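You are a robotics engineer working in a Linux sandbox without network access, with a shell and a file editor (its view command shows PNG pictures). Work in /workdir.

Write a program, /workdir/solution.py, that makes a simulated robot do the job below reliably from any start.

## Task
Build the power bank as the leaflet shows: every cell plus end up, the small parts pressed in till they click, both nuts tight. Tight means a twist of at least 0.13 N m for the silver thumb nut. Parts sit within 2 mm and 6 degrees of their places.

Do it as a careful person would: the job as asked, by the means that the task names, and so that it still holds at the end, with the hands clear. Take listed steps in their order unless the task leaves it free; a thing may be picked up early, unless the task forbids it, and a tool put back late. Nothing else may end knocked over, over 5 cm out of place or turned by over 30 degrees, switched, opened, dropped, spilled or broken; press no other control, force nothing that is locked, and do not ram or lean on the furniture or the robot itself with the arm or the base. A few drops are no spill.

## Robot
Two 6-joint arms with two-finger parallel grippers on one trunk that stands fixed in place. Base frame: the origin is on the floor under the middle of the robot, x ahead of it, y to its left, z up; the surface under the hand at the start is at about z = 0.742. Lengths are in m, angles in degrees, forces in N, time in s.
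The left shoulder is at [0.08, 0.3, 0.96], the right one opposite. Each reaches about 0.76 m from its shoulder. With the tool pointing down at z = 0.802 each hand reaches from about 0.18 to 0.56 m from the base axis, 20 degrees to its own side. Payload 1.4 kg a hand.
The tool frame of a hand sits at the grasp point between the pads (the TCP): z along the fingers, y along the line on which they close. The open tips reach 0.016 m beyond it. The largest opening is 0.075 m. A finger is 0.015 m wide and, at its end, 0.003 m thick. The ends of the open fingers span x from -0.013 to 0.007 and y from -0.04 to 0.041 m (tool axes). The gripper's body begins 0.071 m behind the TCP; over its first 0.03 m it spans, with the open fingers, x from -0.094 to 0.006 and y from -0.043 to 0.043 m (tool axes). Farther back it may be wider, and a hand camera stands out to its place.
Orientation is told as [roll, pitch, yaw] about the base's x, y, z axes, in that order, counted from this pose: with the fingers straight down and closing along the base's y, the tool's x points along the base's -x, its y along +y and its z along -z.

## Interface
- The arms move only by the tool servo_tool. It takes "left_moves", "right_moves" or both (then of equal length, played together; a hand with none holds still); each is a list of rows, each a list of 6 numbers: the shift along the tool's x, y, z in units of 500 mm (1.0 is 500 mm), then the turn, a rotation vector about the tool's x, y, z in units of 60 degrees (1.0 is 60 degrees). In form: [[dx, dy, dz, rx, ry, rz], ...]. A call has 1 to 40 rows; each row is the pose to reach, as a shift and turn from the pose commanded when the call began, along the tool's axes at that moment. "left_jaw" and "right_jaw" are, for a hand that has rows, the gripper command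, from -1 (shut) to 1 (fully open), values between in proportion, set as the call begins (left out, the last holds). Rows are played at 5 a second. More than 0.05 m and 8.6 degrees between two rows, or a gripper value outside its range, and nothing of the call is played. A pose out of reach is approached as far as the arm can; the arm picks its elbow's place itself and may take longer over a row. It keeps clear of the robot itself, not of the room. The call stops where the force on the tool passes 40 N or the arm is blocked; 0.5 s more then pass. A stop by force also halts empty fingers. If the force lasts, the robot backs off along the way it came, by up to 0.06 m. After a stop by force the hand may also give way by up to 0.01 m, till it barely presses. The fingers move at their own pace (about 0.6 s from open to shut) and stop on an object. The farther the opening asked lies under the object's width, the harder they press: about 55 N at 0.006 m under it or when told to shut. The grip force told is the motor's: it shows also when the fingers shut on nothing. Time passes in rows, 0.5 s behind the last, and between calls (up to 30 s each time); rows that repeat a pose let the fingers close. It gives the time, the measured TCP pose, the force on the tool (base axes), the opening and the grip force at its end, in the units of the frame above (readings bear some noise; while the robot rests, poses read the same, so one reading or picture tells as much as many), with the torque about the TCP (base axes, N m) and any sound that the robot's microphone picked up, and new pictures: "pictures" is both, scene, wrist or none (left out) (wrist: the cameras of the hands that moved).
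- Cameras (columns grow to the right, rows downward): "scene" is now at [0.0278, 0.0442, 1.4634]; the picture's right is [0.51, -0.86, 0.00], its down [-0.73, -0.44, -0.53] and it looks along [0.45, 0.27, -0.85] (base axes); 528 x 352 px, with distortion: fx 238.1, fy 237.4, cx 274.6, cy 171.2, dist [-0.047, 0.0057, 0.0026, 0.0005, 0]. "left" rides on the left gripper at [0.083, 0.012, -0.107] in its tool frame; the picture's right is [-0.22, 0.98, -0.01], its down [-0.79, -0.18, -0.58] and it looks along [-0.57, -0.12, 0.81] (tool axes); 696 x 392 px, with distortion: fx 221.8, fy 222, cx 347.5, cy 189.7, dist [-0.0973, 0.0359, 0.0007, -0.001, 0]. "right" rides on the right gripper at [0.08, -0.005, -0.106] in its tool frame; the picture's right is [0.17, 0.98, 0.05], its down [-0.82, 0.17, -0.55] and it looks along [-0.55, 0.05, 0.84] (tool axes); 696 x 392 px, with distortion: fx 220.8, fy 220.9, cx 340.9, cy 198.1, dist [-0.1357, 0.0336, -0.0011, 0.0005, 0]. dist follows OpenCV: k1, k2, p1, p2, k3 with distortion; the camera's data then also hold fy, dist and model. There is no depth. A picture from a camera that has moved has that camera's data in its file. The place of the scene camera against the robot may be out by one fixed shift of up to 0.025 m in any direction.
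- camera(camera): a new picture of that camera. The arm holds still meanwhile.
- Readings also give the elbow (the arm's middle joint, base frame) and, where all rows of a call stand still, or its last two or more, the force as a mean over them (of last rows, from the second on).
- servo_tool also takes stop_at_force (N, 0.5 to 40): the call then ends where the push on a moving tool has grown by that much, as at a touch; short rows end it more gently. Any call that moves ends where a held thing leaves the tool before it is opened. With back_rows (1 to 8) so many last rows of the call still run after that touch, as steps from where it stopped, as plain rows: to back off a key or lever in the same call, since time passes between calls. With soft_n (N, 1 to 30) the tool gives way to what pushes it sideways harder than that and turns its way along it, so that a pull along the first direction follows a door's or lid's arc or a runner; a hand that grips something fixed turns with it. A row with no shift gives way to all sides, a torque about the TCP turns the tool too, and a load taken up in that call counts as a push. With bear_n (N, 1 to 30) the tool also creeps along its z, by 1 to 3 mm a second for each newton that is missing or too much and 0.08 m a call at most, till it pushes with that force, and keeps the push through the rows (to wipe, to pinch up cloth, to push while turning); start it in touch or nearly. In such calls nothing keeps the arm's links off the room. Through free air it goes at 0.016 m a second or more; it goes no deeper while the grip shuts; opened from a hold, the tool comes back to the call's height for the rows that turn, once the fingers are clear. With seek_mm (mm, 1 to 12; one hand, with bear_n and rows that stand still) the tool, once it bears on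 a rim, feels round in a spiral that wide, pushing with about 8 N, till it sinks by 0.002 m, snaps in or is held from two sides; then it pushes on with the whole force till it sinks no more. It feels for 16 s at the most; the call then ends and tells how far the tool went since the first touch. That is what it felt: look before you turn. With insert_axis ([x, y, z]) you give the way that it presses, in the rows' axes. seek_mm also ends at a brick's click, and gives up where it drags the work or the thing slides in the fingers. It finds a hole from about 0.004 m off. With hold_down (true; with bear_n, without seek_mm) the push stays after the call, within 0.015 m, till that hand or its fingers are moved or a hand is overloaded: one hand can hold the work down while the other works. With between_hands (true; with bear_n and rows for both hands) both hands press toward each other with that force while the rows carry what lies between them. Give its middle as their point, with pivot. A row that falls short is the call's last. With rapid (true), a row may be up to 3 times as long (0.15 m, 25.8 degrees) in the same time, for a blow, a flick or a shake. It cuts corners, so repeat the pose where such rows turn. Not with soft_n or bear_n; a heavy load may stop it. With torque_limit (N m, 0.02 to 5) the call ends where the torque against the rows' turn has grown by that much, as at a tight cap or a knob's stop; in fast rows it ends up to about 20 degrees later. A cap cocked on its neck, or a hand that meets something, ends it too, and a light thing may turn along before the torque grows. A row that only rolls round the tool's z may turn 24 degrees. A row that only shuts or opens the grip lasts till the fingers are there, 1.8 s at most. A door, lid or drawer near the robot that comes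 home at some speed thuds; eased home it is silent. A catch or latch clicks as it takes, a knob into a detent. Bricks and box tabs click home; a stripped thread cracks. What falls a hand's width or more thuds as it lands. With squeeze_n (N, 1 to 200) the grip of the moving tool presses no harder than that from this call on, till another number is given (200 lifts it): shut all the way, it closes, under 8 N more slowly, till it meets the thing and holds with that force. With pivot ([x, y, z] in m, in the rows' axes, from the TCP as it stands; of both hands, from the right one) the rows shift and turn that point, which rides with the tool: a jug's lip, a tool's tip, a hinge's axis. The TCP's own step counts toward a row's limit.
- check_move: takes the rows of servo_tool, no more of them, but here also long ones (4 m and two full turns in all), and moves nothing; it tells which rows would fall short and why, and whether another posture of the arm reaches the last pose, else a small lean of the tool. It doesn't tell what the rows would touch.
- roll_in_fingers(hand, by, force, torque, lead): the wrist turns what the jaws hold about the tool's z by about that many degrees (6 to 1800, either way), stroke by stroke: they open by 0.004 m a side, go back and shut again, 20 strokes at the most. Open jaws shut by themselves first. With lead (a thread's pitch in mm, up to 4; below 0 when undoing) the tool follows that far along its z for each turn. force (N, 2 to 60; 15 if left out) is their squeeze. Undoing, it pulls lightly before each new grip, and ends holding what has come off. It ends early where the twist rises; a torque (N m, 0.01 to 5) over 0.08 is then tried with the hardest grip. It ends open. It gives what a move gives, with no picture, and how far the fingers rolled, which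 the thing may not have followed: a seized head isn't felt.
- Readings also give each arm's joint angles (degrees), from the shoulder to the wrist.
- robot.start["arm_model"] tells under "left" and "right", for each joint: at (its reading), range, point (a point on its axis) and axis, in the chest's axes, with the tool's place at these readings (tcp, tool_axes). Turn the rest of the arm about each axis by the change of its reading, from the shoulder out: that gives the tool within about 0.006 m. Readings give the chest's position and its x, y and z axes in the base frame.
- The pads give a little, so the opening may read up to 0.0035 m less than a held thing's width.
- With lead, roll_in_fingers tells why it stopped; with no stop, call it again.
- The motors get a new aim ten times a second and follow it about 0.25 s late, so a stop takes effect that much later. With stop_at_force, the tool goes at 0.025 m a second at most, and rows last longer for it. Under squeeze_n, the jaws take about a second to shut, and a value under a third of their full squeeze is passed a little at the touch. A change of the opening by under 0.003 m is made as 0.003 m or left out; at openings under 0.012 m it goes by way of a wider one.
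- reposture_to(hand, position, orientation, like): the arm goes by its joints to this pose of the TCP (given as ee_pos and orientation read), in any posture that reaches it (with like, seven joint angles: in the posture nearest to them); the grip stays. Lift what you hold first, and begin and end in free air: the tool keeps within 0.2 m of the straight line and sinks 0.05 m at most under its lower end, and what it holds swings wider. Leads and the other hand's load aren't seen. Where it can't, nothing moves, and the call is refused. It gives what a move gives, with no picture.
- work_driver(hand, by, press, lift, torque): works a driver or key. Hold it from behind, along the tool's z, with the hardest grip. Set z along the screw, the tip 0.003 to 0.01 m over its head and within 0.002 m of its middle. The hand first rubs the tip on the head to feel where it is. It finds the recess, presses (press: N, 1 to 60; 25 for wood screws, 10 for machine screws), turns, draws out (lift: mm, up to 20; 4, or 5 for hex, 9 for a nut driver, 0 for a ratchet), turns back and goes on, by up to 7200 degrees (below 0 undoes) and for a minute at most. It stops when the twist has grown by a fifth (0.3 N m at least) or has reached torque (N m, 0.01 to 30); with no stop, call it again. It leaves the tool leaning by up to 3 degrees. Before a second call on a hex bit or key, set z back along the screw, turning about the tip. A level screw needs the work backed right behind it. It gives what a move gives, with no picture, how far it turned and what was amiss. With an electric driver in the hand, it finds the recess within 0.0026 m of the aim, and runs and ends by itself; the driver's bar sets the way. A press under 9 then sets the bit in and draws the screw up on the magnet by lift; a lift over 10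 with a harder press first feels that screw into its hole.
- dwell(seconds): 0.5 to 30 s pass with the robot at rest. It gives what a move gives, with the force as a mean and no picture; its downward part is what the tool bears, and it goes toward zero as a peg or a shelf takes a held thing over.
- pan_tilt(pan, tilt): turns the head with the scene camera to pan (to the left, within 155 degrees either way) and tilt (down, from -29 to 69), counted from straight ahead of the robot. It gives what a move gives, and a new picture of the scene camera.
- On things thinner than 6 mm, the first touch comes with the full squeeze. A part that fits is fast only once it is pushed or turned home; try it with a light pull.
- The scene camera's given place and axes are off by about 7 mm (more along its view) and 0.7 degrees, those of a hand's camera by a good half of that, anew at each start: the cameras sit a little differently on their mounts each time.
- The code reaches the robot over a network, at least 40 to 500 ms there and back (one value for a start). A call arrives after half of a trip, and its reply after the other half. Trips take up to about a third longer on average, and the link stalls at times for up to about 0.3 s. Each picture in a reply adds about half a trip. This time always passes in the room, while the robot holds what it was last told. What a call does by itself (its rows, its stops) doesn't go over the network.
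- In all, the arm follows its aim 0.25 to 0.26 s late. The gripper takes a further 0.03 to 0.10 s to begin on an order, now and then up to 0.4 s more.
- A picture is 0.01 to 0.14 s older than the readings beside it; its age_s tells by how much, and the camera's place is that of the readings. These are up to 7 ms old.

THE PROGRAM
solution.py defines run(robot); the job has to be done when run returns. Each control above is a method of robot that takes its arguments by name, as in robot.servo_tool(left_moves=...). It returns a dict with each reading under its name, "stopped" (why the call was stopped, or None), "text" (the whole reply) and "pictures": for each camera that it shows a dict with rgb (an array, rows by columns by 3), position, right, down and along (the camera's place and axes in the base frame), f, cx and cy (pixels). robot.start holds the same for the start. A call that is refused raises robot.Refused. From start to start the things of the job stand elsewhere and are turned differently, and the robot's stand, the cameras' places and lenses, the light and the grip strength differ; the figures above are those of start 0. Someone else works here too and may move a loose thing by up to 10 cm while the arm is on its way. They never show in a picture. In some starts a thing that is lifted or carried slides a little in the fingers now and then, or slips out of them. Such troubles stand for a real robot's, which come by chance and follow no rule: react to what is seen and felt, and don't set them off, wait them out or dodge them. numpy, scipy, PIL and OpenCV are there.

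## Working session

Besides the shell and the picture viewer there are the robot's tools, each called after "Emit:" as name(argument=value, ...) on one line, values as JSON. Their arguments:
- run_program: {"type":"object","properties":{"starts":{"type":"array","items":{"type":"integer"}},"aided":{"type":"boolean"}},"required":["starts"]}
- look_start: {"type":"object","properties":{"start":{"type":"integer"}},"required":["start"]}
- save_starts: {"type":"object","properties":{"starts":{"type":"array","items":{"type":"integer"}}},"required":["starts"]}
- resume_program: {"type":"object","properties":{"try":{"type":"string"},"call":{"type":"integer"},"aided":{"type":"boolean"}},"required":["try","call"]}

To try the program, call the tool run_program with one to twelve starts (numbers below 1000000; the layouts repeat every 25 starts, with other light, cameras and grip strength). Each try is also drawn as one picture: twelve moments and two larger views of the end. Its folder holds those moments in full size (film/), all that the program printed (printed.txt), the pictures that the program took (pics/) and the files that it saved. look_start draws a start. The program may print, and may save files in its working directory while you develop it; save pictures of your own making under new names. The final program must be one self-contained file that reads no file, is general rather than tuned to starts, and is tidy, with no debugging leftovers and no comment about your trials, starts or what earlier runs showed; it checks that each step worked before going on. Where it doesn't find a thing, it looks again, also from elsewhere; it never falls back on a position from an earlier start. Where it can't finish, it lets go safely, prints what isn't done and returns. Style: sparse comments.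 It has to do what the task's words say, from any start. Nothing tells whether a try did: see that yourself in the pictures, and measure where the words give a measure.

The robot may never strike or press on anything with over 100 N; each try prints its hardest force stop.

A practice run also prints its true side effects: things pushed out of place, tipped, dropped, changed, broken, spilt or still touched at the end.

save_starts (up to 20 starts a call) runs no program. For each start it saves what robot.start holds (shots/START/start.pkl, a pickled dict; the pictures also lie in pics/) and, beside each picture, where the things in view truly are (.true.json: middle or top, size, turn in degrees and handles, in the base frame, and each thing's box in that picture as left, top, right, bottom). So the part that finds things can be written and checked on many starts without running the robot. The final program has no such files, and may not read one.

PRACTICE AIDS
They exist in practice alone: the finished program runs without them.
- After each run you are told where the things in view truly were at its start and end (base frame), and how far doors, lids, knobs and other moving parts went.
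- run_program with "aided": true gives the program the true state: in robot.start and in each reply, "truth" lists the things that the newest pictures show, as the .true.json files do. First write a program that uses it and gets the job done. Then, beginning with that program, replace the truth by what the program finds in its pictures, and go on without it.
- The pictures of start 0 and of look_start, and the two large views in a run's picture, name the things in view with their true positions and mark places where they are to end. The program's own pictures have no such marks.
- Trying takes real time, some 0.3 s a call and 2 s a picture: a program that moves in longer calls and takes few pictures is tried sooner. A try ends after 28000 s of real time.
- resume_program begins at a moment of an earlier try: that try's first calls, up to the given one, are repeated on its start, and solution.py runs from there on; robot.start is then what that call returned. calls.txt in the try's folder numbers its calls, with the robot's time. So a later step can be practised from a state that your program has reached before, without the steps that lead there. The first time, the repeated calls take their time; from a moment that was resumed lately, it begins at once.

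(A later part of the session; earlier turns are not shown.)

```bash
cd /workdir && cat src/70_job.py
```

```text
# ---------------------------------------------------------------- the job

# A part, what it goes on and where, the height and play of each mouth on its way in, and where it is let go (mm).
Step = collections.namedtuple("Step", "name base at z mouths release")
STEPS = [
    *(Step("pink cell", "holder", at, 4, [(66, 2.2), (18, 0.8)], 11) for at in POCKETS[:4]),
    *(Step("green cell", "holder", at, 4, [(66, 2.2), (18, 0.8)], 11) for at in POCKETS[4:]),
    Step("contact plate", "holder", (0, 0), 69.8, [(30, 1.2)], 1),
    Step("charge board", "contact plate", (0, 0), 4.8, [(1.2, 0.5)], 1),
    Step("lamp chip", "charge board", LAMP_AT, 3, [(1.6, 0.5)], 1),
    Step("port block", "charge board", PORT_AT, 3, [(1.6, 0.5)], 1),
    Step("sleeve", "holder", (0, 0), 16.2, [(84, 3), (58, 2), (6, 0.5)], 0.5),
    Step("top plate", "holder", (0, 0), 86.2, [(13, 0.5)], 1),
    *(Step("nut", "top plate", at, 6, [(7.5, 0.4)], 4) for at in STUDS),
    Step("button", "top plate", BUTTON_AT, 0, [(6, 0.3)], 1),
    Step("dome", "top plate", LAMP_AT, 0, [(6, 0.4)], 1),
]
SNAPS = "charge board", "lamp chip", "port block", "button", "dome"


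class Seat:
    def __init__(self, step, scene):
        self.name, self.base, self.clicked, self.pressed = step.name, scene.named(step.base)[0], False, 0
        scale = self.base.shape.scale
        self.T, self.mouths, self.release = shift(*scale * np.array([*step.at, step.z])), scale * np.array(step.mouths), scale * step.release
        self.hover = self.mouths[0, 0] + 8 * MM

    def at(self, height=0.0):
        return self.base.T @ shift(z=height) @ self.T

    def nearest(self, thing):
        """The one of the seat's equal poses that is turned most like the thing."""
        return min(alike(thing.shape, self.at()), key=lambda T: norm(offset(T, thing.T)[3:]))

    def miss(self, thing):
        """How far the thing lies beside and over its seat, and how far it is turned."""
        d = offset(self.nearest(thing), thing.T)
        return norm(d[:2]), d[2], norm(d[3:5 if thing.shape.round else 6])

    def holds(self, thing):
        beside, over, turned = self.miss(thing)
        slack = 2 if self.name in FLAT else 1
        return beside < 2 * MM * slack and turned < 5 * DEG * slack and -3 * MM < over < self.mouths[-1, 0] + 2 * MM


class Builder(Handler):
    """Follows the leaflet, and looks after each step at what has come of it."""

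    def take_stock(self):
        ahead = 0.52 * unit(np.multiply(self.robot.start["pictures"]["scene"]["along"], [1, 1, 0]))
        for arm in self.arms:
            arm.rest = arm.beside(ahead)
            arm.play([arm.aim_for(arm.rest)], gap=0.02)
        centre = self.work_centre(ahead)
        for aside in 0, 0.12, -0.12:
            with contextlib.suppress(Trouble):
                scene = Scene(self.survey(centre + [0, aside, 0], Arm.picture))
                mosaic = Mosaic(scene.views, *scene.AREA)
                scene.find_holder(mosaic)
                self.scene = scene
                break
        else:
            raise Trouble("the cell holder is not to be seen")
        found = scene.find_parts(mosaic) + scene.find_parts(mosaic, any_lie=True)
        scene.map_table(mosaic)
        scene.boards.append(fence(scene.holder))
        for arm in self.arms:
            arm.rest = arm.beside(scene.holder.middle, 52)
        self.suspect([thing for thing in found if thing.shape.name in PARTS
                      and (thing.shape.name == "nut" or not thing.upright or thing.rating < (0.4 if thing.radius < 0.025 else 0.3)
                           or "cell" in thing.shape.name and polarity(thing, scene.views, scene.things) < 0.3)])
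        scene.views = []

    def views_of(self, points, count, skip=(), eyes=(), **options):
        views = []
        for k in range(count):
            nearest = sorted(self.arms, key=lambda arm: norm(arm.base - points.mean(0)) + 0.15 * (arm.view in views[k - 1:]))
            arm = next((arm for arm in nearest if self.watch(arm, points, [*eyes, *(view.eye for view in views)], skip=skip, **options)), None)
            views += [self.look(arm)] if arm else []
        return views

    def review(self, thing):
        """Looks closely at a thing from several sides, to see that it is there and how it lies."""
        views = self.views_of(thing.corners + 2 * MM * UP, 3, [thing], slopes=(35, 65))
        self.unsure = [other for other in self.unsure if other is not thing]
        if views:
            found = self.scene.identify(self.scene.refine(thing, views), views)
            thing.T, thing.rating = found.T, found.rating
            trace("review", thing, thing.middle / MM, round(thing.T[2, 2]), round(thing.rating, 2))
            least = max((0.27 - 0.007 * self.setbacks) * thing.shape.plainness, (0.31 - 0.012 * self.setbacks) * (thing.shape.plainness < 1))
            if thing.rating * self.scene.nearness(thing) < least or not self.scene.is_real(thing):
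                self.scene.mistaken.append(thing)
                self.lose(thing, "was not what it seemed")
            thing.dubious &= thing.rating < 0.38
            thing.reviewed = thing.rating > (0.37 - 0.03 * self.setbacks) * thing.shape.plainness and self.setbacks > 0
        if "cell" in thing.shape.name:
            self.find_plus_end(thing, views)

    def find_plus_end(self, cell, views):
        length, across = 65 * cell.shape.scale, [cell.middle + np.cross(cell.T[:3, 2], UP)] * 2
        for z in length + 2 * MM, -2 * MM:
            if abs(polarity(cell, views, self.scene.things)) < 0.5 and abs(cell.T[2, 2]) < 0.9:
                views = views + self.views_of(apply(cell.T, 5 * MM * compass(6) + z * UP), 1, eyes=across, slopes=(25, 45))
        trace("polarity", round(polarity(cell, views, self.scene.things), 2))
        if polarity(cell, views, self.scene.things) < -0.3 * cell.upright:
            cell.T = cell.T @ pose(rot(0, np.pi), length * UP)

    def seek(self):
        """Looks for the missing parts, in turn about the places where they were last seen and all over the table."""
        scene = self.scene
        if self.leads:
            self.lost.append(self.leads.pop(0))
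            spot = np.array([*self.lost[-1][1][:2], scene.level + 0.02])
            views = self.views_of(spot + np.r_[0.11 * compass(10), 0.05 * compass(6)], 4, slopes=(55, 80), near=0.22)
            area = spot[:2] - 0.2, spot[:2] + 0.2
        else:
            for arm in sorted(self.arms, key=lambda arm: -arm.tool[2, 3]):
                self.park(arm)
            views, area = self.survey(scene.holder.middle + RANDOM.uniform(-0.1, 0.1, 3), self.look), scene.AREA
            self.setbacks, self.leads = self.setbacks + 1, list(dict(self.lost).items())
        if views:
            mosaic = Mosaic(views, *area)
            self.unsure += [thing for thing in scene.loose() if scene.seems_gone(thing, views)]
            self.suspect(scene.find_parts(mosaic, least=0.4) + scene.find_parts(mosaic, True, 0.25 - 0.012 * self.setbacks))
            scene.note_clutter(scene.clutter.data)

    def suspect(self, things):
        self.unsure += things
        for thing in things:
            thing.dubious = True

    def fetch(self, seat):
        """Picks up a part for the seat, or else does what is needed to get at one."""
        task, things, holder = (seat.at(), seat.release, seat.hover), self.scene.loose(seat.name), self.scene.holder
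        things = [t for t in things if (abs(apply(inv(holder.T), t.middle)) < holder.shape.bounds()[1] + 0.015).all()] or things
        plans = [self.choose_grasp(thing, *task) if thing.upright else Plan(np.inf, thing, None, None, None) for thing in things]
        for plan in sorted(plans, key=lambda plan: plan.cost):
            thing = plan.thing
            trace("plan", thing, thing.middle / MM, plan.arm and plan.arm.side, round(plan.cost, 1), plan.arm and round(np.arccos(-plan.grasp.T[2, 2]) / DEG))
            if plan.cost > 9:
                stopover = self.choose_stopover(thing, task) if thing.upright else self.choose_turn(thing)
                if stopover.cost < plan.cost + 3:
                    return self.shunt(stopover)
            if plan.arm:
                seat.T = inv(seat.base.T) @ plan.goal
                return self.pick(plan)
        self.setbacks += 1
        return self.make_way(thing)

    def make_way(self, thing):
        """Shifts a thing that no hand can pinch, or a loose part that keeps the hands from it."""
        (cost, *coaxing), plan, things = self.choose_coax(thing), None, self.scene.things
        for other in sorted(set(self.scene.loose()) - {thing}, key=lambda other: other.shape.distance(other.T, thing.middle))[:3]:
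            things.remove(other)
            freed = self.choose_coax(thing, min(self.choose_grasp(thing, thing.T, MM, MM).cost / 2, cost - 4))[0] + 4.1
            things.append(other)
            if freed < cost:
                way = self.choose_stopover(other, avoid=thing) if other.upright else self.choose_turn(other)
                cost, plan = (freed, way) if way.arm else (cost, plan)
        trace("make way", round(cost, 1))
        if plan:
            return self.shunt(plan)
        if cost == np.inf:
            self.unsure.append(thing)
            raise Trouble(f"no hand can take the {thing}")
        return self.coax(thing, *coaxing)

    def shunt(self, plan):
        trace("shunt", plan.thing, plan.arm.side, round(plan.cost, 1), plan.goal[:3, 3] / MM, round(plan.goal[2, 2], 2))
        turned = not plan.thing.upright
        self.pick(plan)
        self.set_down(plan.arm, plan.goal)
        if turned:
            self.unsure.append(plan.thing)

    def sight(self, arm, seat, anew=False):
        """Finds the held part and its seat, with the other hand's camera brought to where it sees both."""
        held, eyes = arm.held, [self.look(a).eye for a in (arm, arm.partner)[:1 + anew]]
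        edges = held.shape.balls()[::len(held.shape.balls()) // 24, :3]
        points = np.r_[apply(held.T, edges), apply(seat.at(seat.mouths[-1, 0]), edges[::2])]
        self.watch(arm.partner, points, eyes, (15, 40) if seat.base.shape.name == "top plate" else (25, 60), skip=[held])
        self.gauge(arm, seat.base)

    def drive(self, arm, seat, mouth, depth):
        """Takes a part that has entered the mouth on to the depth, and tells whether it got there."""
        thing = arm.held
        if seat.miss(thing)[1] > depth + 0.5 * MM and not arm.clicked:
            self.slide(arm, seat, depth - MM)
        if depth > seat.release:
            return seat.miss(thing)[1] < (mouth + depth) / 2
        if seat.name in ("charge board", "port block") and not arm.clicked:
            self.push(arm, thing.middle, gap=0, squeeze_n=50)
        elif seat.miss(thing)[1] > depth + 1.5 * MM and not arm.clicked and seat.name not in FLAT:
            self.push(arm, thing.middle, (5, 10), gap=0, squeeze_n=50)
        seat.clicked = seat.name in SNAPS and arm.clicked
        if seat.clicked or seat.name in FLAT:
            return True
        self.sight(arm, seat, anew=mouth < 2.5 * MM)
        beside, over, turned = seat.miss(thing)
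        trace("   driven", round(beside / MM, 1), round(over / MM, 1), round(turned / DEG, 1))
        if mouth < 2.5 * MM:
            return beside + turned * thing.radius < 1.5 * MM and over < mouth + MM
        return beside < 3.5 * MM and over < max(depth + 3.5 * MM, mouth - 8 * MM)

    def pass_mouth(self, arm, seat, mouth, play, depth):
        """Tries again and again, with the other hand's camera at new places, and tells whether the part went in."""
        for attempt in range(8):
            self.sight(arm, seat, anew=attempt in (2, 4, 6))
            if not self.can_hold(arm, seat.at(seat.release), -2.5 * MM):
                break
            within = seat.miss(arm.held)[1] < mouth - 3 * MM
            if (within or self.enter(arm, seat, mouth, play, attempt)) and self.drive(arm, seat, mouth, depth):
                return True
            self.slide(arm, seat, max(mouth, seat.miss(arm.held)[1]) + 5 * MM)
        return False

    def insert(self, arm, seat):
        """Takes the held part into its seat, and tells whether it went in."""
        self.look(arm)
        if not self.can_hold(arm, seat.at(seat.release), -2.5 * MM):
            return False
        beside, _, turned = seat.miss(arm.held)
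        if beside > 4 * MM or turned > 5 * DEG:
            self.travel(arm, arm.joints(seat.at(seat.hover) @ inv(arm.grip)))
        arm.heard, self.focus = "", seat.base
        depths = [*seat.mouths[1:, 0] + 6 * MM, seat.release]
        return all(self.pass_mouth(arm, seat, *mouth, depth) for mouth, depth in zip(seat.mouths, depths))

    def inspect(self, thing, seat):
        """Finds the part in or on its seat, with both cameras, and from other sides if that leaves doubt."""
        views, before, start = [self.look(arm) for arm in self.arms], seat.base.T, thing.T
        fit([seat.base.doubt(0.7, 0.1, 0.01, 0.7)], views, self.scene.things)
        self.scene.move_stack(seat.base, before)
        others = [other for other in self.scene.things if other is not thing]
        for more in 0, 2:
            views, trials = views + self.views_of(thing.corners + 2 * MM * UP, more, [thing]), []
            for T, doubt, trust in (seat.nearest(thing), (0.7, 1.5, 1, 1), 1), (start, (0.7, 1.5, 1, 1), 0.95), (start, (2, 2, 8, 3), 0.8):
                trials.append(Thing(thing.shape, T).doubt(*doubt))
                trials[-1].rating = search(trials[-1], views, others, colour_weight=0.6) * trust
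            best = max(trials, key=merit)
            fit([best], views, others, (2, 1.5))
            thing.T, thing.rating = best.T, best.rating
            trace("  inspect", thing, offset(seat.nearest(thing), thing.T) / np.repeat([MM, DEG], 3), [round(100 * t.rating) for t in trials], round(thing.rating, 2), 0)
            if thing.rating > 0.35 or seat.clicked:
                return
        if thing.rating < 0.24:
            self.lose(thing, "is not to be seen in its place")

    def finish(self, thing, seat):
        """Drives a part that lies in its seat home, and tells whether it is fast there."""
        over, self.focus = seat.miss(thing)[1], seat.base
        if seat.name == "nut":
            if self.screw(thing, seat, np.clip(over, 0, 5 * MM)):
                return True
            self.setbacks += 3
            self.inspect(thing, seat)
        elif seat.clicked if seat.name in SNAPS else over < 1.5 * MM:
            return True
        elif (seat.name in SNAPS or thing.shape.round) and seat.pressed < (4 if seat.name in FLAT else 1):
            way = np.clip(-offset(seat.nearest(thing), thing.T)[:2] / MM, -1, 1)
            askew = seat.name in FLAT and (seat.pressed or norm(way) > 0.6)
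            seat.pressed += 1
            seat.clicked = self.press(thing, UP * (3 * MM if seat.name == "charge board" else thing.shape.bounds()[1, 2]),
                                      bool(askew) * unit(seat.nearest(thing)[:3, :2] @ way))
            self.inspect(thing, seat)
        else:
            self.setbacks += 1
            self.fetch(seat)
        return False

    def advance(self, seat):
        """Does the next thing that the step needs, and returns the part once it is home."""
        arm, self.focus = next((arm for arm in self.arms if arm.held), None), None
        seated = next(filter(seat.holds, self.scene.loose(seat.name)), None)
        self.unsure = [thing for thing in self.unsure if thing in self.scene.loose()]
        self.leads = [lead for lead in self.leads if lead[0] in self.scene.missing() or self.unsure]
        if self.in_the_way:
            idle, self.in_the_way = self.in_the_way, None
            self.park(idle)
        elif arm:
            thing, seat.pressed = arm.held, 0
            if thing.shape.name == seat.name and self.insert(arm, seat):
                self.look(arm)
                self.let_go(arm)
                self.inspect(thing, seat)
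                return seat.clicked and thing
            self.setbacks += 1
            self.set_aside(arm)
        elif self.unsure:
            self.review(self.unsure[0])
        elif self.leads or not self.scene.loose(seat.name):
            self.seek()
        elif seated:
            return self.finish(seated, seat) and seated
        else:
            self.fetch(seat)
        return None

    def carry_out(self, step):
        seat, self.setbacks, reason = Seat(step, self.scene), 0, f"the {step.name} does not go home"
        for _ in range(60):
            try:
                thing = self.advance(seat)
            except (Trouble, ValueError, self.robot.Refused) as trouble:
                trace("TROUBLE", trouble, __import__("traceback").format_exc() if isinstance(trouble, ValueError) else "")
                thing, reason, self.setbacks = None, str(trouble), self.setbacks + 1
            if thing:
                thing.T = seat.nearest(thing)
                self.scene.stack.append(thing)
                return
            if self.setbacks > 12:
                break
        raise Trouble(reason)

    def withdraw(self):
        for arm in sorted(self.arms, key=lambda arm: not arm.held) * 2 if self.scene else []:
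            with contextlib.suppress(Trouble, self.robot.Refused):
                if arm.held:
                    self.set_aside(arm)
                if norm(arm.q - arm.rest) > 10 * DEG:
                    self.park(arm)


def run(robot):
    builder, steps = Builder(robot), list(STEPS)
    try:
        builder.take_stock()
        while steps:
            builder.carry_out(steps[0])
            steps.pop(0)
        print("The power bank is built.")
    except Exception as trouble:
        print(f"Stopped: {trouble}. Not done: {', '.join(step.name for step in steps)}.")
    finally:
        builder.withdraw()
```

```bash
cd /workdir && cat src/30_scene.py
```

```text
# ---------------------------------------------------------------- finding things

def table_tilt(points):
    """The rotation that makes the flat patches near each other lie level."""
    steps = (points[:, None] - points).reshape(-1, 3)
    steps, slope = steps[(norm(steps) < 0.12) & (abs(steps[:, 2]) < 4 * MM)], np.zeros(2)
    for tolerance in np.geomspace(2 * MM, 0.4 * MM, 40):
        weighted = steps[:, :2] * np.exp(-((steps[:, 2] - steps[:, :2] @ slope) / tolerance) ** 2 / 2)[:, None]
        slope = np.linalg.solve(weighted.T @ steps[:, :2], weighted.T @ steps[:, 2])
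    return Rotation.from_rotvec([-slope[1], slope[0], 0]).as_matrix()


def leaning_boards(points, level):
    """The leaflets, as solid slabs fitted to the landmarks above the table."""
    points, boards = points[points[:, 2] > level + 0.035], []
    while len(points) > 30 and len(boards) < 2:
        a, b, c = points[RANDOM.integers(len(points), size=(3, 400))]
        normals = unit(np.cross(b - a, c - a))
        near = (abs(points @ normals.T - (a * normals).sum(1)) < 3 * MM) & (abs(abs(normals[:, 2]) - 0.5) < 0.3)
        on = near[:, near.sum(0).argmax()]
        on &= norm(points - np.median(points[on], axis=0)) < 0.3
        if on.sum() < 25:
            break
        middle = points[on].mean(0)
        normal = np.linalg.svd(points[on] - middle, full_matrices=False)[2][2]
        normal = normal * np.sign(normal[2])
        if abs(normal[2] - 0.5) > 0.3:
            points = points[~on]
            continue
        side = unit(np.cross(UP, normal))
        T = pose(np.c_[side, np.cross(normal, side), normal], middle)
        left, right = np.percentile((points[on] - middle) @ side, (0.5, 99.5)) / MM
        boards.append(Thing(Shape("leaflet").solid(-250, 0, right - left + 50, 440, ((left + right) / 2, 0)), T))
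        points = points[boards[-1].shape.distance(T, points) > 0.03]
    return boards


def fence(holder):
    """A bound short of the wall at the left end of the bench."""
    return Thing(Shape("wall").solid(-50, 750, 200, 1400, (640 * np.sign(holder.T[1, 0]), 0)), holder.T)


class Mosaic:
    """How well the views agree on colours and edges, at each place over the table."""

    PITCH, BORDER = 2.5 * MM, 50

    def __init__(self, views, low, high):
        self.views, self.maps = views, collections.OrderedDict()
        self.grid = np.stack(np.meshgrid(*(np.arange(a, b, self.PITCH) for a, b in zip(low, high))), -1)

    def blend(self, z, values, power):
        coarse = self.grid[::4, ::4] + 1.5 * self.PITCH
        points, votes, total = np.dstack([coarse, np.full(coarse.shape[:2], z)]), 0, 4.0
        for view in self.views:
            uv, weight = (cv2.resize(a.astype("f"), None, fx=4, fy=4)[:len(self.grid), :self.grid.shape[1]]
                          for a in (view.project(points), norm(points - view.eye) ** -power))
            weight = np.atleast_3d(weight * (view.room(uv) > 0))
            votes, total = votes + weight * np.atleast_3d(values(view, uv)), total + weight
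        return votes / total

    def layer(self, cue, z):
        z = round(z / (4 * MM)) * 4 * MM
        if (cue, z) not in self.maps:
            if cue in COLOURS:
                layer = self.blend(z, lambda view, uv: view.shows(cue, uv), 2)[..., 0]
            else:
                tone = np.log(self.blend(z, lambda view, uv: sample(view.rgb, uv) / view.calibration.white.astype("f"), 4) + 0.2)
                slope = cv2.Scharr(tone, -1, 1, 0, scale=1 / 32) + 1j * cv2.Scharr(tone, -1, 0, 1, scale=1 / 32)
                layer = (slope ** 2).sum(2) / ((abs(slope) ** 2).sum(2) + 0.002)
            self.maps[cue, z] = np.pad(layer, self.BORDER)
            if len(self.maps) > 30:
                self.maps.popitem(last=False)
        self.maps.move_to_end((cue, z))
        return self.maps[cue, z]

    def at(self, cue, points):
        return sample(self.layer(cue, points[0, 2]), (points[:, :2] - self.grid[0, 0]) / self.PITCH + self.BORDER)

    def share(self, cue, points, weights=None):
        rows, columns = self.grid.shape[:2]
        cells = (points[:, :2] / self.PITCH).round().astype(int) + self.BORDER
        parts = (self.layer(cue, z)[v:v + rows, u:u + columns] for (u, v), z in zip(cells, points[:, 2]))
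        return sum(parts if weights is None else map(np.multiply, parts, weights.tolist())).real / len(points)

    def candidates(self, shape, rests, count):
        """The likeliest poses of the shape, which lies as in one of the rests, turned about the vertical."""
        best, which, poses = np.zeros(self.grid.shape[:2], "f"), np.zeros(self.grid.shape[:2], int), []
        for rest in rests:
            spots = {colour: points for colour, points in shape.spots_seen(rest, rest[:3, 3] + UP).items() if colour != "dim"}
            edges, tangents, weights = shape.edges_seen(rest, rest[:3, 3] + 0.2 * UP)
            few = np.s_[::len(edges) // 40 + 1]
            turns = 1 if shape.round and abs(rest[2, 2]) > 0.9 else 24 if Thing(shape, rest).radius < 0.03 else 60
            for angle in np.arange(turns if spots else 0) * 2 * np.pi / turns:
                T = spin(2, angle) @ rest
                shares = [self.share(colour, apply(T, points)) + 0.1 for colour, points in spots.items()]
                score = np.prod(shares, axis=0) ** (1 / len(shares)) - 0.1
                normals = tangents[few] @ T[:3, :3].T @ [1j, 1, 0]
                score *= 0.1 + np.maximum(self.share("edges", apply(T, edges[few]), normals ** 2 * weights[few] / weights.mean()), 0)
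                which[score > best], best = len(poses), np.maximum(best, score)
                poses.append(T)
        v, u = np.nonzero((best == cv2.dilate(best, np.ones((9, 9)))) & (best > max(0.02, 0.2 * best.max())))
        cells = sorted(zip(v, u), key=best.__getitem__, reverse=True)[:count]
        return [Thing(shape, shift(*self.grid[cell]) @ poses[which[cell]], best[cell]) for cell in cells]


def resting(shape, R, z):
    return pose(R, (*-(R @ shape.bounds().mean(0))[:2], z + shape.reach(-R[2])))


def merit(thing):
    return thing.rating * (1 if thing.upright else 0.9)


class Scene:
    """The table, the holder, the parts and what else stands about."""

    AREA = (0.1, -0.7), (0.85, 0.85)

    def __init__(self, views):
        self.views, self.shapes = list(views), make_shapes()
        self.things, self.risers, self.mistaken = [], [], []
        self.level, self.landmarks = rough_alignment(views), Landmarks()
        self.add_landmarks(views, UP, self.level + np.arange(-0.02, 0.036, 0.002))
        stand = about(np.array([0.5, 0, self.level]), table_tilt(self.landmarks.points))
        self.landmarks = Landmarks()
        for _, own in itertools.groupby(views, lambda view: view.calibration):
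            find_fingers(list(own))
        for view in views:
            view.T, view.calibration.stand = stand @ view.T, stand
            view.mask_hand(2)
        self.add_landmarks(views, UP, self.level + np.arange(-0.02, 0.036, 0.002))
        facing = rot(2, -12 * DEG) @ rot(1, -55 * DEG) @ UP
        self.add_landmarks(views, facing, facing @ [0.75, 0, self.level] + np.arange(-0.15, 0.15, 0.003))
        self.boards = leaning_boards(self.landmarks.points, self.level)
        balance_white(views, self.level)

    def add_landmarks(self, views, normal, depths):
        for view in views:
            nearest = sorted(self.views, key=lambda other: norm(other.eye - view.eye))
            self.landmarks.extend(view, nearest[1:11], normal, depths)
        for _ in range(2):
            self.landmarks.refine(self.views)

    def named(self, name):
        return [thing for thing in self.things if thing.shape.name == name]

    def loose(self, name=None):
        return [t for t in self.things if t.shape.name in ([name] if name else PARTS) and t not in self.stack]

    def clearance(self, balls, skip=(), table=True, room=0.03):
        if table:
            heights = balls @ [0, 0, 1, -1] - self.level
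            low = balls[heights < room + 0.02]
            to_clutter = self.clutter.query(low[:, :3], distance_upper_bound=0.08)[0] - low[:, 3] - 0.01
            room = min(heights.min(), to_clutter.min(initial=room))
        for thing in self.things + self.boards + self.risers:
            near = balls[norm(balls[:, :3] - thing.middle) - balls[:, 3] < thing.radius + room]
            if len(near) and thing not in skip:
                room = min(room, (thing.shape.distance(thing.T, near[:, :3]) - near[:, 3]).min())
        return room

    def inside(self, points, skip):
        hit = np.zeros(points.shape[:-1], bool)
        for thing in {*self.things, *self.boards, *self.risers} - {skip}:
            near = norm(points - thing.middle) < thing.radius
            hit[near] |= thing.shape.distance(thing.T, points[near]) < 0
        return hit

    def free_spots(self, thing):
        """Places on the bare table and on the risers where the thing may be set down."""
        room = max(thing.shape.bounds()[1, :2]) * 0.8
        cells = np.argwhere(self.bare[::8, ::8] > room) * 8 * Mosaic.PITCH
        places = [(*(self.AREA[0] + cell[::-1]), self.level) for cell in cells]
        places = [p for p in places if self.clearance(np.array([[*p, 0]]) + [0, 0, 0.01, 0], [thing], False, 1) > room + 0.015]
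        places += [riser.T[:3, 3] for riser in self.risers if min(riser.radius / thing.radius, 1) > 0.3
                   and self.clearance(moved(riser.T, np.zeros((1, 4))), [thing, riser], False, 1) > 0.02]
        return pose(p=np.reshape(places, (-1, 3)))

    def map_table(self, mosaic):
        """Notes the bare table about the work, the risers, and where unknown things lie."""
        table, mat = (mosaic.share(colour, np.array([[0, 0, self.level]])) for colour in ("table", "mat"))
        bare = (table > 0.6).astype(np.uint8)
        cells = [(thing.corners[:, :2] - self.AREA[0]) / mosaic.PITCH for thing in self.things]
        known = cv2.fillConvexPoly(0 * bare, cv2.convexHull(np.concatenate(cells).astype(np.int32)), 1)
        known = cv2.distanceTransform(1 - known, cv2.DIST_L2, 3) * mosaic.PITCH < 0.1
        self.bare = cv2.distanceTransform(bare * known, cv2.DIST_L2, 3) * mosaic.PITCH
        self.risers = [Thing(Shape("riser").solid(-9, 0, *1.15 * thing.shape.bounds()[1, :2] / MM), thing.T)
                       for thing in self.things if thing.T[2, 3] > self.level + 7 * MM and thing.shape.name in ON_RISERS]
        points = mosaic.grid[::4, ::4][cv2.blur(table + mat, (5, 5))[::4, ::4] < 0.25]
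        points = np.c_[points, np.full(len(points), self.level + 0.01)]
        self.note_clutter(points[apply(inv(self.holder.T), points)[:, 0] > 0.25])

    def note_clutter(self, points):
        self.clutter = cKDTree(points[np.min([t.shape.distance(t.T, points) for t in self.things], axis=0) > 0.03])

    def move_stack(self, base, before):
        for thing in self.stack:
            if thing is not base:
                thing.T = base.T @ inv(before) @ thing.T

    def neighbours(self, thing):
        return [t for t in self.loose() if t is not thing and t.shape.distance(t.T, thing.middle) < thing.radius + 0.015]

    def is_real(self, thing):
        """Whether the thing is neither a picture on a leaflet nor one that is known already."""
        afloat = thing.radius < 0.025 and thing.T[2, 3] - thing.shape.reach(-thing.T[2, :3]) > self.level + 3 * MM
        return (all(board.shape.distance(board.T, thing.middle - (0.05 if afloat else 0.028) * board.T[:3, 2]) > -0.025
                    for board in self.boards)
                and all(norm(t.middle - thing.middle) > 0.01 for t in self.named(thing.shape.name) if t is not thing))

    def is_free(self, thing):
        """Whether the thing is clear of all that is known, and neither on nor under a loose part."""
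        room = max(min(np.subtract(*thing.shape.bounds()[::-1])) / 2 - 3 * MM, MM)
        column = thing.middle + np.arange(-20, 21, 2)[:, None] * MM * UP
        return self.is_real(thing) and all(
            other.shape.distance(other.T, column if other in self.loose() else thing.middle).min() > room
            and norm(other.middle - thing.middle) > 8 * MM for other in self.things if other is not thing)

    def refine(self, thing, views, flat=3.0, height=2.5, tilt=1.0):
        others = [other for other in self.things if other.shape is not thing.shape or norm(other.middle - thing.middle) > 15 * MM]
        search(thing.doubt(flat, height, tilt, 7), views, others, 200 if tilt < 5 else 600)
        fit([thing.doubt(3, height, min(tilt, 3), 4)], views, others)
        thing.rating = likeness(thing, views, others)(thing.T[None], 0)[0]
        return thing

    def seems_gone(self, thing, views):
        views = [view for view in best_views(views, thing, 4)
                 if norm(view.eye - thing.middle) < 0.4 and len(outline(view, thing, self.things)[0]) > 20]
        return len(views) > 1 and self.refine(Thing(thing.shape, thing.T), views).rating < 0.22 * thing.shape.plainness

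    def identify(self, thing, views):
        """The best of all the ways in which the thing may lie about its place."""
        def evidence(trial, trust=1.0):
            surplus = trust * merit(trial) - 0.2 * shape.plainness
            return surplus * (sum((outline(view, trial, others)[2] ** 2).sum() for view in views) if surplus > 0 else 1)

        shape, found = thing.shape, [thing]
        jitter = pose(p=RANDOM.normal(0, [2 * MM + 0.05 * thing.radius] * 2 + [2 * MM], (40, 3)))
        floor = max(thing.T[2, 3] - shape.reach(-thing.T[2, :3]), self.level + MM)
        others = [other for other in self.things if other is not thing]
        for R in shape.lies:
            turns = spin(2, np.arange(1 if shape.round and abs(R[2, 2]) > 0.9 else 18) * 20 * DEG)
            trials = [Thing(shape, T) for T in shift(*thing.middle[:2]) @ turns @ resting(shape, R, floor)]
            ratings = [likeness(trial, views[:3], others)(jitter @ trial.T, 1.5 * MM).max() for trial in trials]
            found += [self.refine(trials[k], views, 3 + 50 * thing.radius) for k in np.argsort(ratings)[-2:]]
        found.sort(key=evidence, reverse=True)
        leaning = [self.refine(Thing(shape, trial.T), views, 3, 4, 10) for trial in found[:3]]
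        best = max(leaning, key=evidence)
        trace(" lies", thing, [(round(np.arccos(min(t.T[2, 2], 1)) / DEG), round(100 * t.rating), round(evidence(t))) for t in found[:4] + leaning])
        return best if evidence(best, 0.85) > evidence(found[0]) else found[0]

    def open_share(self, thing, mosaic):
        """How much of what lies around the thing is table, mat, wood or something known, less what is black."""
        ring, ways = apply(thing.T, thing.shape.balls()[:, :3]), compass(24)
        reach = ((ring - thing.middle) @ ways.T).max(0) + np.tile([8, 18], 12) * MM
        ring = (*thing.middle[:2], ring[:, 2].min()) + ways * reach[:, None]
        known = np.min([other.shape.distance(other.T, ring) for other in self.things + self.boards], axis=0) < 6 * MM
        bare = np.minimum(sum(mosaic.at(colour, ring) for colour in ("table", "mat", "wood")) / 0.7, 1)
        return np.where(known, 1, bare - mosaic.at("black", ring)).mean()

    def nearness(self, thing):
        """Less than one for a pale thing far from the work, where much else looks like it."""
        return np.interp(norm(thing.middle - self.holder.middle), (0.38, 0.55), (1, 0.5 if thing.shape.plainness < 1 else 0.9))

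    def credit(self, thing):
        """Less than one where such a thing is unlikely, or has been looked for in vain."""
        in_vain = sum(other.shape is thing.shape and norm(other.middle - thing.middle) < 0.02 for other in self.mistaken)
        return self.nearness(thing) * 0.85 ** in_vain

    def candidates(self, mosaic, name, wanted, any_lie):
        shape, tops = self.shapes[name], [round((thing.corners[:, 2].max() - self.level) / MM) for thing in self.stack]
        lifts = [11.5] if name in ON_RISERS else [0] if name in ("rack", "sleeve") else [1, 5]
        rests = [resting(shape, R, self.level + lift * MM) for R in shape.lies[:4 if any_lie else 1]
                 for lift in ({*lifts, 1, 6, 18, tops[0], max(tops)} if any_lie else lifts)]
        trials = [t for t in mosaic.candidates(shape, rests, 160) if norm(t.middle - self.holder.middle) < 0.65 and self.is_free(t)]
        trials.sort(key=lambda thing: -thing.rating * self.credit(thing))
        scores, found = [thing.rating * self.credit(thing) for thing in trials[:60 if name == "nut" else 12]], []
        for thing, score in zip(trials, scores):
            trust, views = min(score / min(scores[:wanted]) + 0.2 + (name == "nut"), 1), best_views(mosaic.views, thing, 7)
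            if len(views) > 1 and trust > 0.7:
                self.refine(thing, views, 3 + 50 * thing.radius, 4 if any_lie else 2.5)
                found.append((thing, trust * self.credit(thing) * min(self.open_share(thing, mosaic) + 0.15, 1)))
            if name == "nut" and sum(merit(thing) * trust > 0.42 for thing, trust in found) > wanted - (len(found) > 11):
                break
        found.sort(key=lambda item: -merit(item[0]) * item[1])
        for thing, trust in found[:wanted + 1]:
            if any_lie or thing.radius < 0.025:
                thing = self.identify(thing, best_views(mosaic.views, thing, 7))
            thing.rating *= min(trust, self.open_share(thing, mosaic) + 0.15)
            yield thing

    def missing(self):
        return {name: count - len(self.named(name)) for name, count in {"rack": 1, **PARTS}.items() if count > len(self.named(name))}

    def find_parts(self, mosaic, any_lie=False, least=0.25):
        """Adds the missing things that the mosaic's views show, and returns them."""
        known = len(self.things)
        for name, wanted in self.missing().items():
            found = sorted(self.candidates(mosaic, name, wanted, any_lie), key=merit, reverse=True)
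            trace("found", [(t, round(100 * merit(t))) for t in found])
            for thing in found:
                plain = merit(thing) / thing.shape.plainness ** any_lie > least + 0.05 * (not thing.upright)
                if plain and name in self.missing() and self.is_free(thing):
                    self.things.append(thing)
        return self.things[known:]

    def find_holder(self, mosaic):
        shape, best = self.shapes["holder in jig"], (0.3, None, None)
        rests = [shift(z=self.level + z) for z in np.arange(-12, 12, 4) * MM]
        for trial, scale in itertools.product(mosaic.candidates(shape, rests, 3), (0.95 * MM, MM, 1.05 * MM)):
            shape.scale, thing = scale, Thing(shape, trial.T)
            views = best_views(mosaic.views, thing, 6)
            best = max(best, (search(thing.doubt(3, 4, 0.05, 4), views), thing, scale), key=lambda item: item[0])
        trace("holder", best)
        if best[1] is None:
            raise Trouble("the cell holder is not to be seen")
        _, both, shape.scale = best
        mosaic.maps.clear()
        views = best_views(mosaic.views, both, 14)
        fit([both.doubt(3, 3, 0.05, 3)], views, (), (3, 2, 2, 1.5), rescale=True)
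        for other in self.shapes.values():
            other.scale = shape.scale
        self.level = both.T[2, 3] - 7.5 * shape.scale
        self.holder, jig = (Thing(self.shapes[name], both.T).doubt(1, 0.2, 0.05, 1) for name in ("holder", "jig"))
        self.things, self.stack = [self.holder, jig], [self.holder]
        fit(self.things, views)
```

```bash
cd /workdir && cat dev/rv.py && cat dev/tr.sh && cat src/25_fit.py
```

```text
"""offline replay of a logged try"""
import sys;sys.path.insert(0,'/workdir/dev')
from go import *
import tt
env.trace=lambda *a:None
def loud(*keys): env.trace=lambda *a:(not keys or a[0].strip() in keys) and print(*a)
class Try:
    def __init__(s,run):
        s.run=run if '_' in run else run.replace('.','_start');s.dir=f'/workdir/runs/{s.run}';L=load(s.dir,False)
        s.L={d['n']:d for d in L};s.marks=sorted(int(os.path.basename(f)[:-4]) for f in glob.glob(s.dir+'/st/*'));s._X=None
    def state(s,call):
        b=state(f'{s.dir}/st/{max([m for m in s.marks if m<=call] or s.marks[:1])}.pkl');return b
    def pics(s,a,z): return [n for n in range(a,z+1) if n in s.L and set(s.L[n]['pictures'])-{'scene'} and s.L[n]['call']=='camera']
    def view(s,b,n):
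        d=s.L[n];a=next(a for a in b.arms if a.side in d['pictures']);p=dict(d['pictures'][a.side]);p['rgb']=cv2.imread(p['file'])[...,::-1].copy()
        for x in b.arms: x.read(d)
        a.view=None;a.picture=lambda:View(p,a.calibration,a.reading,a.gap);v=b.look(a);del a.picture;v.n,v.side=n,a.side;return v
    def views(s,b,a,z): return [s.view(b,n) for n in s.pics(a,z)]
    def truth(s,key,a,z=None):
        """true things, as last seen in the calls a..z"""
        out=[]
        for n in range(a,(z or a)+1):
            for t in s.L.get(n,{}).get('truth') or []:
                if key in t['name']: out=[o for o in out if o['name']!=t['name'] or norm(np.subtract(o['centre'],t['centre']))>.008 and ('cell' in t['name'] or 'nut' in t['name'])]+[t]
        return out
    @property
    def X(s):
        if s._X is None:
            import io
            with contextlib.redirect_stdout(io.StringIO()): s._X=compare(s.state(0).scene,s.truth('',0,s.marks[0]))
        return s._X
    def where(s,t): return apply(s.X,t['centre'])
def label(im,t): cv2.putText(im,str(t),(2,11),0,.4,(0,255,255));return im
def crop(v,c,w=.1,px=220,aspect=.8,gamma=.7): return label(lookat(v,np.array(c),w,w*aspect,w/px,gamma)[0],f'{v.n}{v.side[0]}')
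def out(ims,width=1400):
    os.system('rm -f /workdir/v/a.png');sheet(ims,'/workdir/v/a.png',width)
os.system('rm -f /workdir/v/a.png')
def track(t,key,a,z,T,mid,near=.04,tol=.7):
    """true middle of things near the seat pose T, in its frame (mm), and tilt"""
    o,last=[],[]
    for n in range(a,z+1):
        now=[(apply(inv(T),t.where(x))/MM-[0,0,mid],x) for x in t.truth(key,n)];now=[x for x in now if norm(x[0][:2])<near/MM]
        for p,x in now:
            if not any(norm(p-q)<tol for q in last): o.append(f"{n}[{p[0]:.1f} {p[1]:.1f} {p[2]:.1f} T{x['tilt']}]")
        if now: last=[p for p,_ in now]
    print(' '.join(o))
#!/bin/bash
# tr.sh run from to [exclude regex]
awk -v a=$2 -v b=$3 '$1>=a && $1<=b' /workdir/runs/$1/trace.txt | grep -Ev "${4:-^$}" | sed -E 's/ +/ /g; s/\[ /[/g; s/ \]/]/g; s/([0-9]\.[0-9])[0-9] /\1 /g; s/([0-9]\.[0-9])[0-9]\]/\1]/g; s/array//g; s/np.float64//g' | cut -c1-${W:-170}


# ---------------------------------------------------------------- fitting shapes to pictures

def nudges(twists):
    return pose(Rotation.from_rotvec(twists[:, 3:]).as_matrix(), twists[:, :3])


def blockers(view, thing, others):
    """The solids of all that may stand between the camera and the thing."""
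    sight, planes = thing.middle - view.eye, [view.hands]
    for other in others:
        along = np.clip((other.middle - view.eye) @ sight / (sight @ sight), 0, 1)
        if other is not thing and norm(view.eye + along * sight - other.middle) < other.radius + along * thing.radius:
            planes.append(other.shape.planes(other.T) - [0, 0, 0, 0.3 * MM])
    return np.concatenate(planes)


def outline(view, thing, others):
    """The edge points that the view should show, in the thing's frame, with their directions and weights."""
    points, tangents, weights = thing.shape.edges_seen(thing.T, view.eye)
    world = apply(thing.T, points)
    k = (view.room(view.project(world)) > 1) & ~hidden(view.eye, world, blockers(view, thing, others))
    return points[k], tangents[k], weights[k]


def across(view, T, points, tangents):
    uv = view.project(apply(T, points))
    along = unit(view.project(apply(T, points + 0.2 * MM * tangents)) - uv)
    return uv, along[..., ::-1] * [1, -1]


def edge_offsets(view, T, points, tangents, reach):
    """For each edge point: its pixel, the normal there, and how far along it the picture's edge lies."""
    uv, normals = across(view, T, points, tangents)
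    along, steps = normals[:, ::-1] * [1, -1], np.arange(-reach - 1, reach + 1.1, 0.5)
    taps = uv[:, None, None] + steps[:, None, None] * normals[:, None, None] + [[-1], [0], [1]] * along[:, None, None]
    colours = sample(view.tone, taps, cv2.INTER_CUBIC)
    profile = colours.mean(2)
    slope = norm(profile[:, 2:] - profile[:, :-2])
    before, peak, after, steps = slope[:, :-2], slope[:, 1:-1], slope[:, 2:], steps[2:-2]
    contrast = peak / (profile[:, 2:-2].mean(2) + 0.25)
    valid = (peak > before) & (peak >= after) & (contrast > 0.03)
    valid &= peak > 0.7 * norm(colours[:, 2:-2, 2] - colours[:, 2:-2, 0])
    # A picture's edge belongs to the nearest of the shape's edges.
    apart = points - points[:, None]
    lengthwise = (apart * tangents[:, None]).sum(-1)
    gaps = uv @ normals.T - (uv * normals).sum(1)
    beside = ((abs(uv @ along.T - (uv * along).sum(1)) < 2.5).T & (abs(normals @ normals.T) > 0.9)
              & (norm(apart) ** 2 - lengthwise ** 2 > (0.9 * MM) ** 2))
    left, right = (np.where(beside & (side * gaps.T > 0), side * gaps.T, 99).min(1, initial=99) for side in (-1, 1))
    merit = valid * contrast / (contrast + 0.1) * np.exp(-(steps / reach) ** 2)
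    merit *= (steps > -left[:, None] / 2) & (steps < right[:, None] / 2)
    k = np.arange(len(uv)), merit.argmax(1)
    found = steps[k[1]] + 0.25 * (after[k] - before[k]) / np.maximum(2 * peak[k] - after[k] - before[k], 1e-6)
    sureness = (merit[k] > 0) * contrast[k] / (contrast[k] + 0.06)
    return uv, normals, np.where(merit[k] > 0, found, 0), sureness, np.clip(np.minimum(left, right) / 2 - 0.8, 0.05, 1)


def fit(things, views, others=(), reaches=(3, 2, 1.5), loose_views=False, rescale=False):
    """Moves the things, and the views if they are loose, within their doubt till the edges agree."""
    bodies = list(things) + (list(views) if loose_views else [])
    starts, size = [body.T for body in bodies], 6 * len(bodies)
    prior = linalg.block_diag(*[np.linalg.inv(body.cov) for body in bodies], 1e3 if rescale else 1e14)
    for reach in reaches:
        groups = []
        for thing, view in itertools.product(things, views):
            points, tangents, weights = outline(view, thing, {*others, *things})
            if len(points) > 3:
                uv, normals, found, sureness, plain = edge_offsets(view, thing.T, points, tangents, reach)
                groups.append((thing, view, points / thing.shape.scale, uv + normals * found[:, None], normals,
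                               weights * plain, sureness))
        for _ in range(3):
            H = prior.copy()
            g = prior @ np.r_[np.concatenate([offset(start, body.T) for start, body in zip(starts, bodies)]), 0]
            tally = {thing: np.array([0, 1e-9]) for thing in things}
            for thing, view, points, goals, normals, weights, sureness in groups:
                world = apply(thing.T, points * thing.shape.scale)
                error = ((view.project(world) - goals) * normals).sum(1)
                pull = (view.slopes(world, MM * np.eye(3)) @ normals[..., None])[..., 0] / MM
                J = np.zeros((len(error), size + 1))
                J[:, -1] = (pull * (world - thing.T[:3, 3])).sum(1)
                for body, sign in ((thing, 1), (view, -1))[:1 + loose_views]:
                    own, k = sign * pull @ body.T[:3, :3], 6 * bodies.index(body)
                    J[:, k:k + 6] = np.c_[own, np.cross(apply(inv(body.T), world), own)]
                w = weights * sureness / (1 + (3 * error / reach) ** 2)
                w /= 0.25 ** 2 * (1 + w.sum() / 40)
                H, g = H + (J.T * w) @ J, g + (J.T * w) @ error
                tally[thing] += (weights * (sureness > 0) * (abs(error) < 0.8)).sum(), weights.sum()
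            step = -np.linalg.solve(H, g)
            for body, twist in zip(bodies, step[:size].reshape(-1, 6)):
                body.T = body.T @ nudge(twist)
            for shape in {thing.shape for thing in things} if rescale else ():
                shape.scale *= 1 + step[-1]
    for k, thing in enumerate(things):
        thing.agreement, thing.seen = tally[thing][0] / tally[thing][1], tally[thing][1]
        thing.scatter = np.sqrt(np.diag(np.linalg.inv(H))[6 * k:6 * k + 6])


def likeness(thing, views, others, colour_weight=0.8):
    """A function that rates poses near the thing's present one by edges and colours."""
    sights = []
    for view in views:
        planes, spots = blockers(view, thing, others), {}
        for colour, points in thing.shape.spots_seen(thing.T, view.eye).items():
            world = apply(thing.T, points)
            shown = (view.room(view.project(world)) > 0) & ~hidden(view.eye, world, planes)
            if shown.any():
                spots[colour] = points[shown]
        points, tangents, weights = outline(view, thing, others)
        few = np.s_[::len(points) // 90 + 1]
        sights.append((view, points[few], tangents[few], weights[few] ** 2, spots))

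    def rate(poses, slack):
        edges, total, colours = np.zeros(len(poses)), 8.0, collections.defaultdict(list)
        for view, points, tangents, weights, spots in sights:
            uv, normals = across(view, poses, points, tangents)
            x, y = normals[..., 0], normals[..., 1]
            field = sample(view.edge_field(slack * view.lens.f[0] / norm(thing.middle - view.eye)), uv)
            edges += np.clip(field[..., 0] * (x * x - y * y) + field[..., 1] * 2 * x * y, 0, 1) @ weights
            total += weights.sum()
            for colour, points in spots.items():
                colours[colour].append(view.shows(colour, view.project(apply(poses, points))))
        shares = [(shown.sum(1) + 1) / (shown.shape[1] + 1.3) for shown in map(np.hstack, colours.values())] or [0]
        return edges / total * (1 - colour_weight * (1 - np.prod(shares, axis=0) ** (1 / len(shares))))

    return rate


def search(thing, views, others=(), count=200, colour_weight=0.8):
    """Finds the best pose within the thing's doubt, from coarse to fine, and returns its rating."""
    rate, root = likeness(thing, views, others, colour_weight), np.linalg.cholesky(thing.cov)
    slack = max(norm(root[:3]).max(), 0.7 * thing.radius * norm(root[3:]).max())
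    best, spread = np.zeros((1, 6)), 1.0
    while True:
        trials = np.r_[best, best[RANDOM.integers(len(best), size=count)] + spread * RANDOM.normal(size=(count, 6))]
        ratings = rate(thing.T @ nudges(trials @ root.T), 0.6 * slack * spread)
        best = trials[np.argsort(0.003 * norm(trials) ** 2 - ratings)[:count // 20]]
        spread *= 0.55
        if slack * spread < 0.3 * MM:
            break
    thing.T = thing.T @ nudge(root @ best[0])
    return rate(thing.T[None], 0)[0]


def anchor(view, thing, others):
    """Corrects the pose of a view that shows few landmarks by a thing whose place is known."""
    trial, seen = Thing(thing.shape, thing.T), inv(thing.T) @ view.T
    trial.cov = adjoint(seen) @ view.cov @ adjoint(seen).T * (1 + 20 / (1 + view.support))
    if view.support < 12 and search(trial, [view], others, 400) > 0.3:
        view.T = thing.T @ inv(trial.T) @ view.T
    fit([Thing(thing.shape, thing.T).doubt(0.2, 0.1, 0.01, 0.2)], [view], others, loose_views=True)


def best_views(views, thing, count):
    box = thing.corners
    worth = np.array([(view.room(view.project(box)) > 0).mean() ** 2 * view.lens.f[0] / norm(view.eye - thing.middle)
                      for view in views])
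    ways, chosen = unit(np.array([view.eye for view in views]) - thing.middle), []
    while len(chosen) < count and worth.max() > 0:
        chosen.append(views[worth.argmax()])
        worth = worth * np.minimum(norm(ways - ways[worth.argmax()]) / 0.6, 1) ** 0.3
    return chosen


def polarity(cell, views, others):
    """Votes for the cell's top being its plus end, which has a reddish spot in a white ring; the other end is plain."""
    shifts, votes = np.array(list(itertools.product(np.arange(-2, 2.1, 0.8), repeat=3))) * [1, 1, 2], 0.0
    for view, end in itertools.product(views, (1, -1)):
        pattern = np.r_[1.2 * compass(4), 5.7 * compass(8)] + (32.5 + 32.5 * end) * UP
        disc, discs = (apply(cell.T, cell.shape.scale * (pattern + by)) for by in (0, shifts[:, None]))
        size = end * unit(view.eye - disc[0]) @ cell.T[:3, 2] * view.lens.f[0] * MM / norm(view.eye - disc[0])
        if size > 0.42 and view.room(view.project(disc)).all() and not hidden(view.eye, disc, blockers(view, cell, others)).any():
            tint = np.log(sample(view.tone, view.project(discs)) + 0.06) @ [1, -1.5, 0]
            votes += end * size * np.clip(10 * (tint[:, :4].mean(1) - tint[:, 4:].max(1)).max() - 1.7, -1, 2)
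    return votes
```

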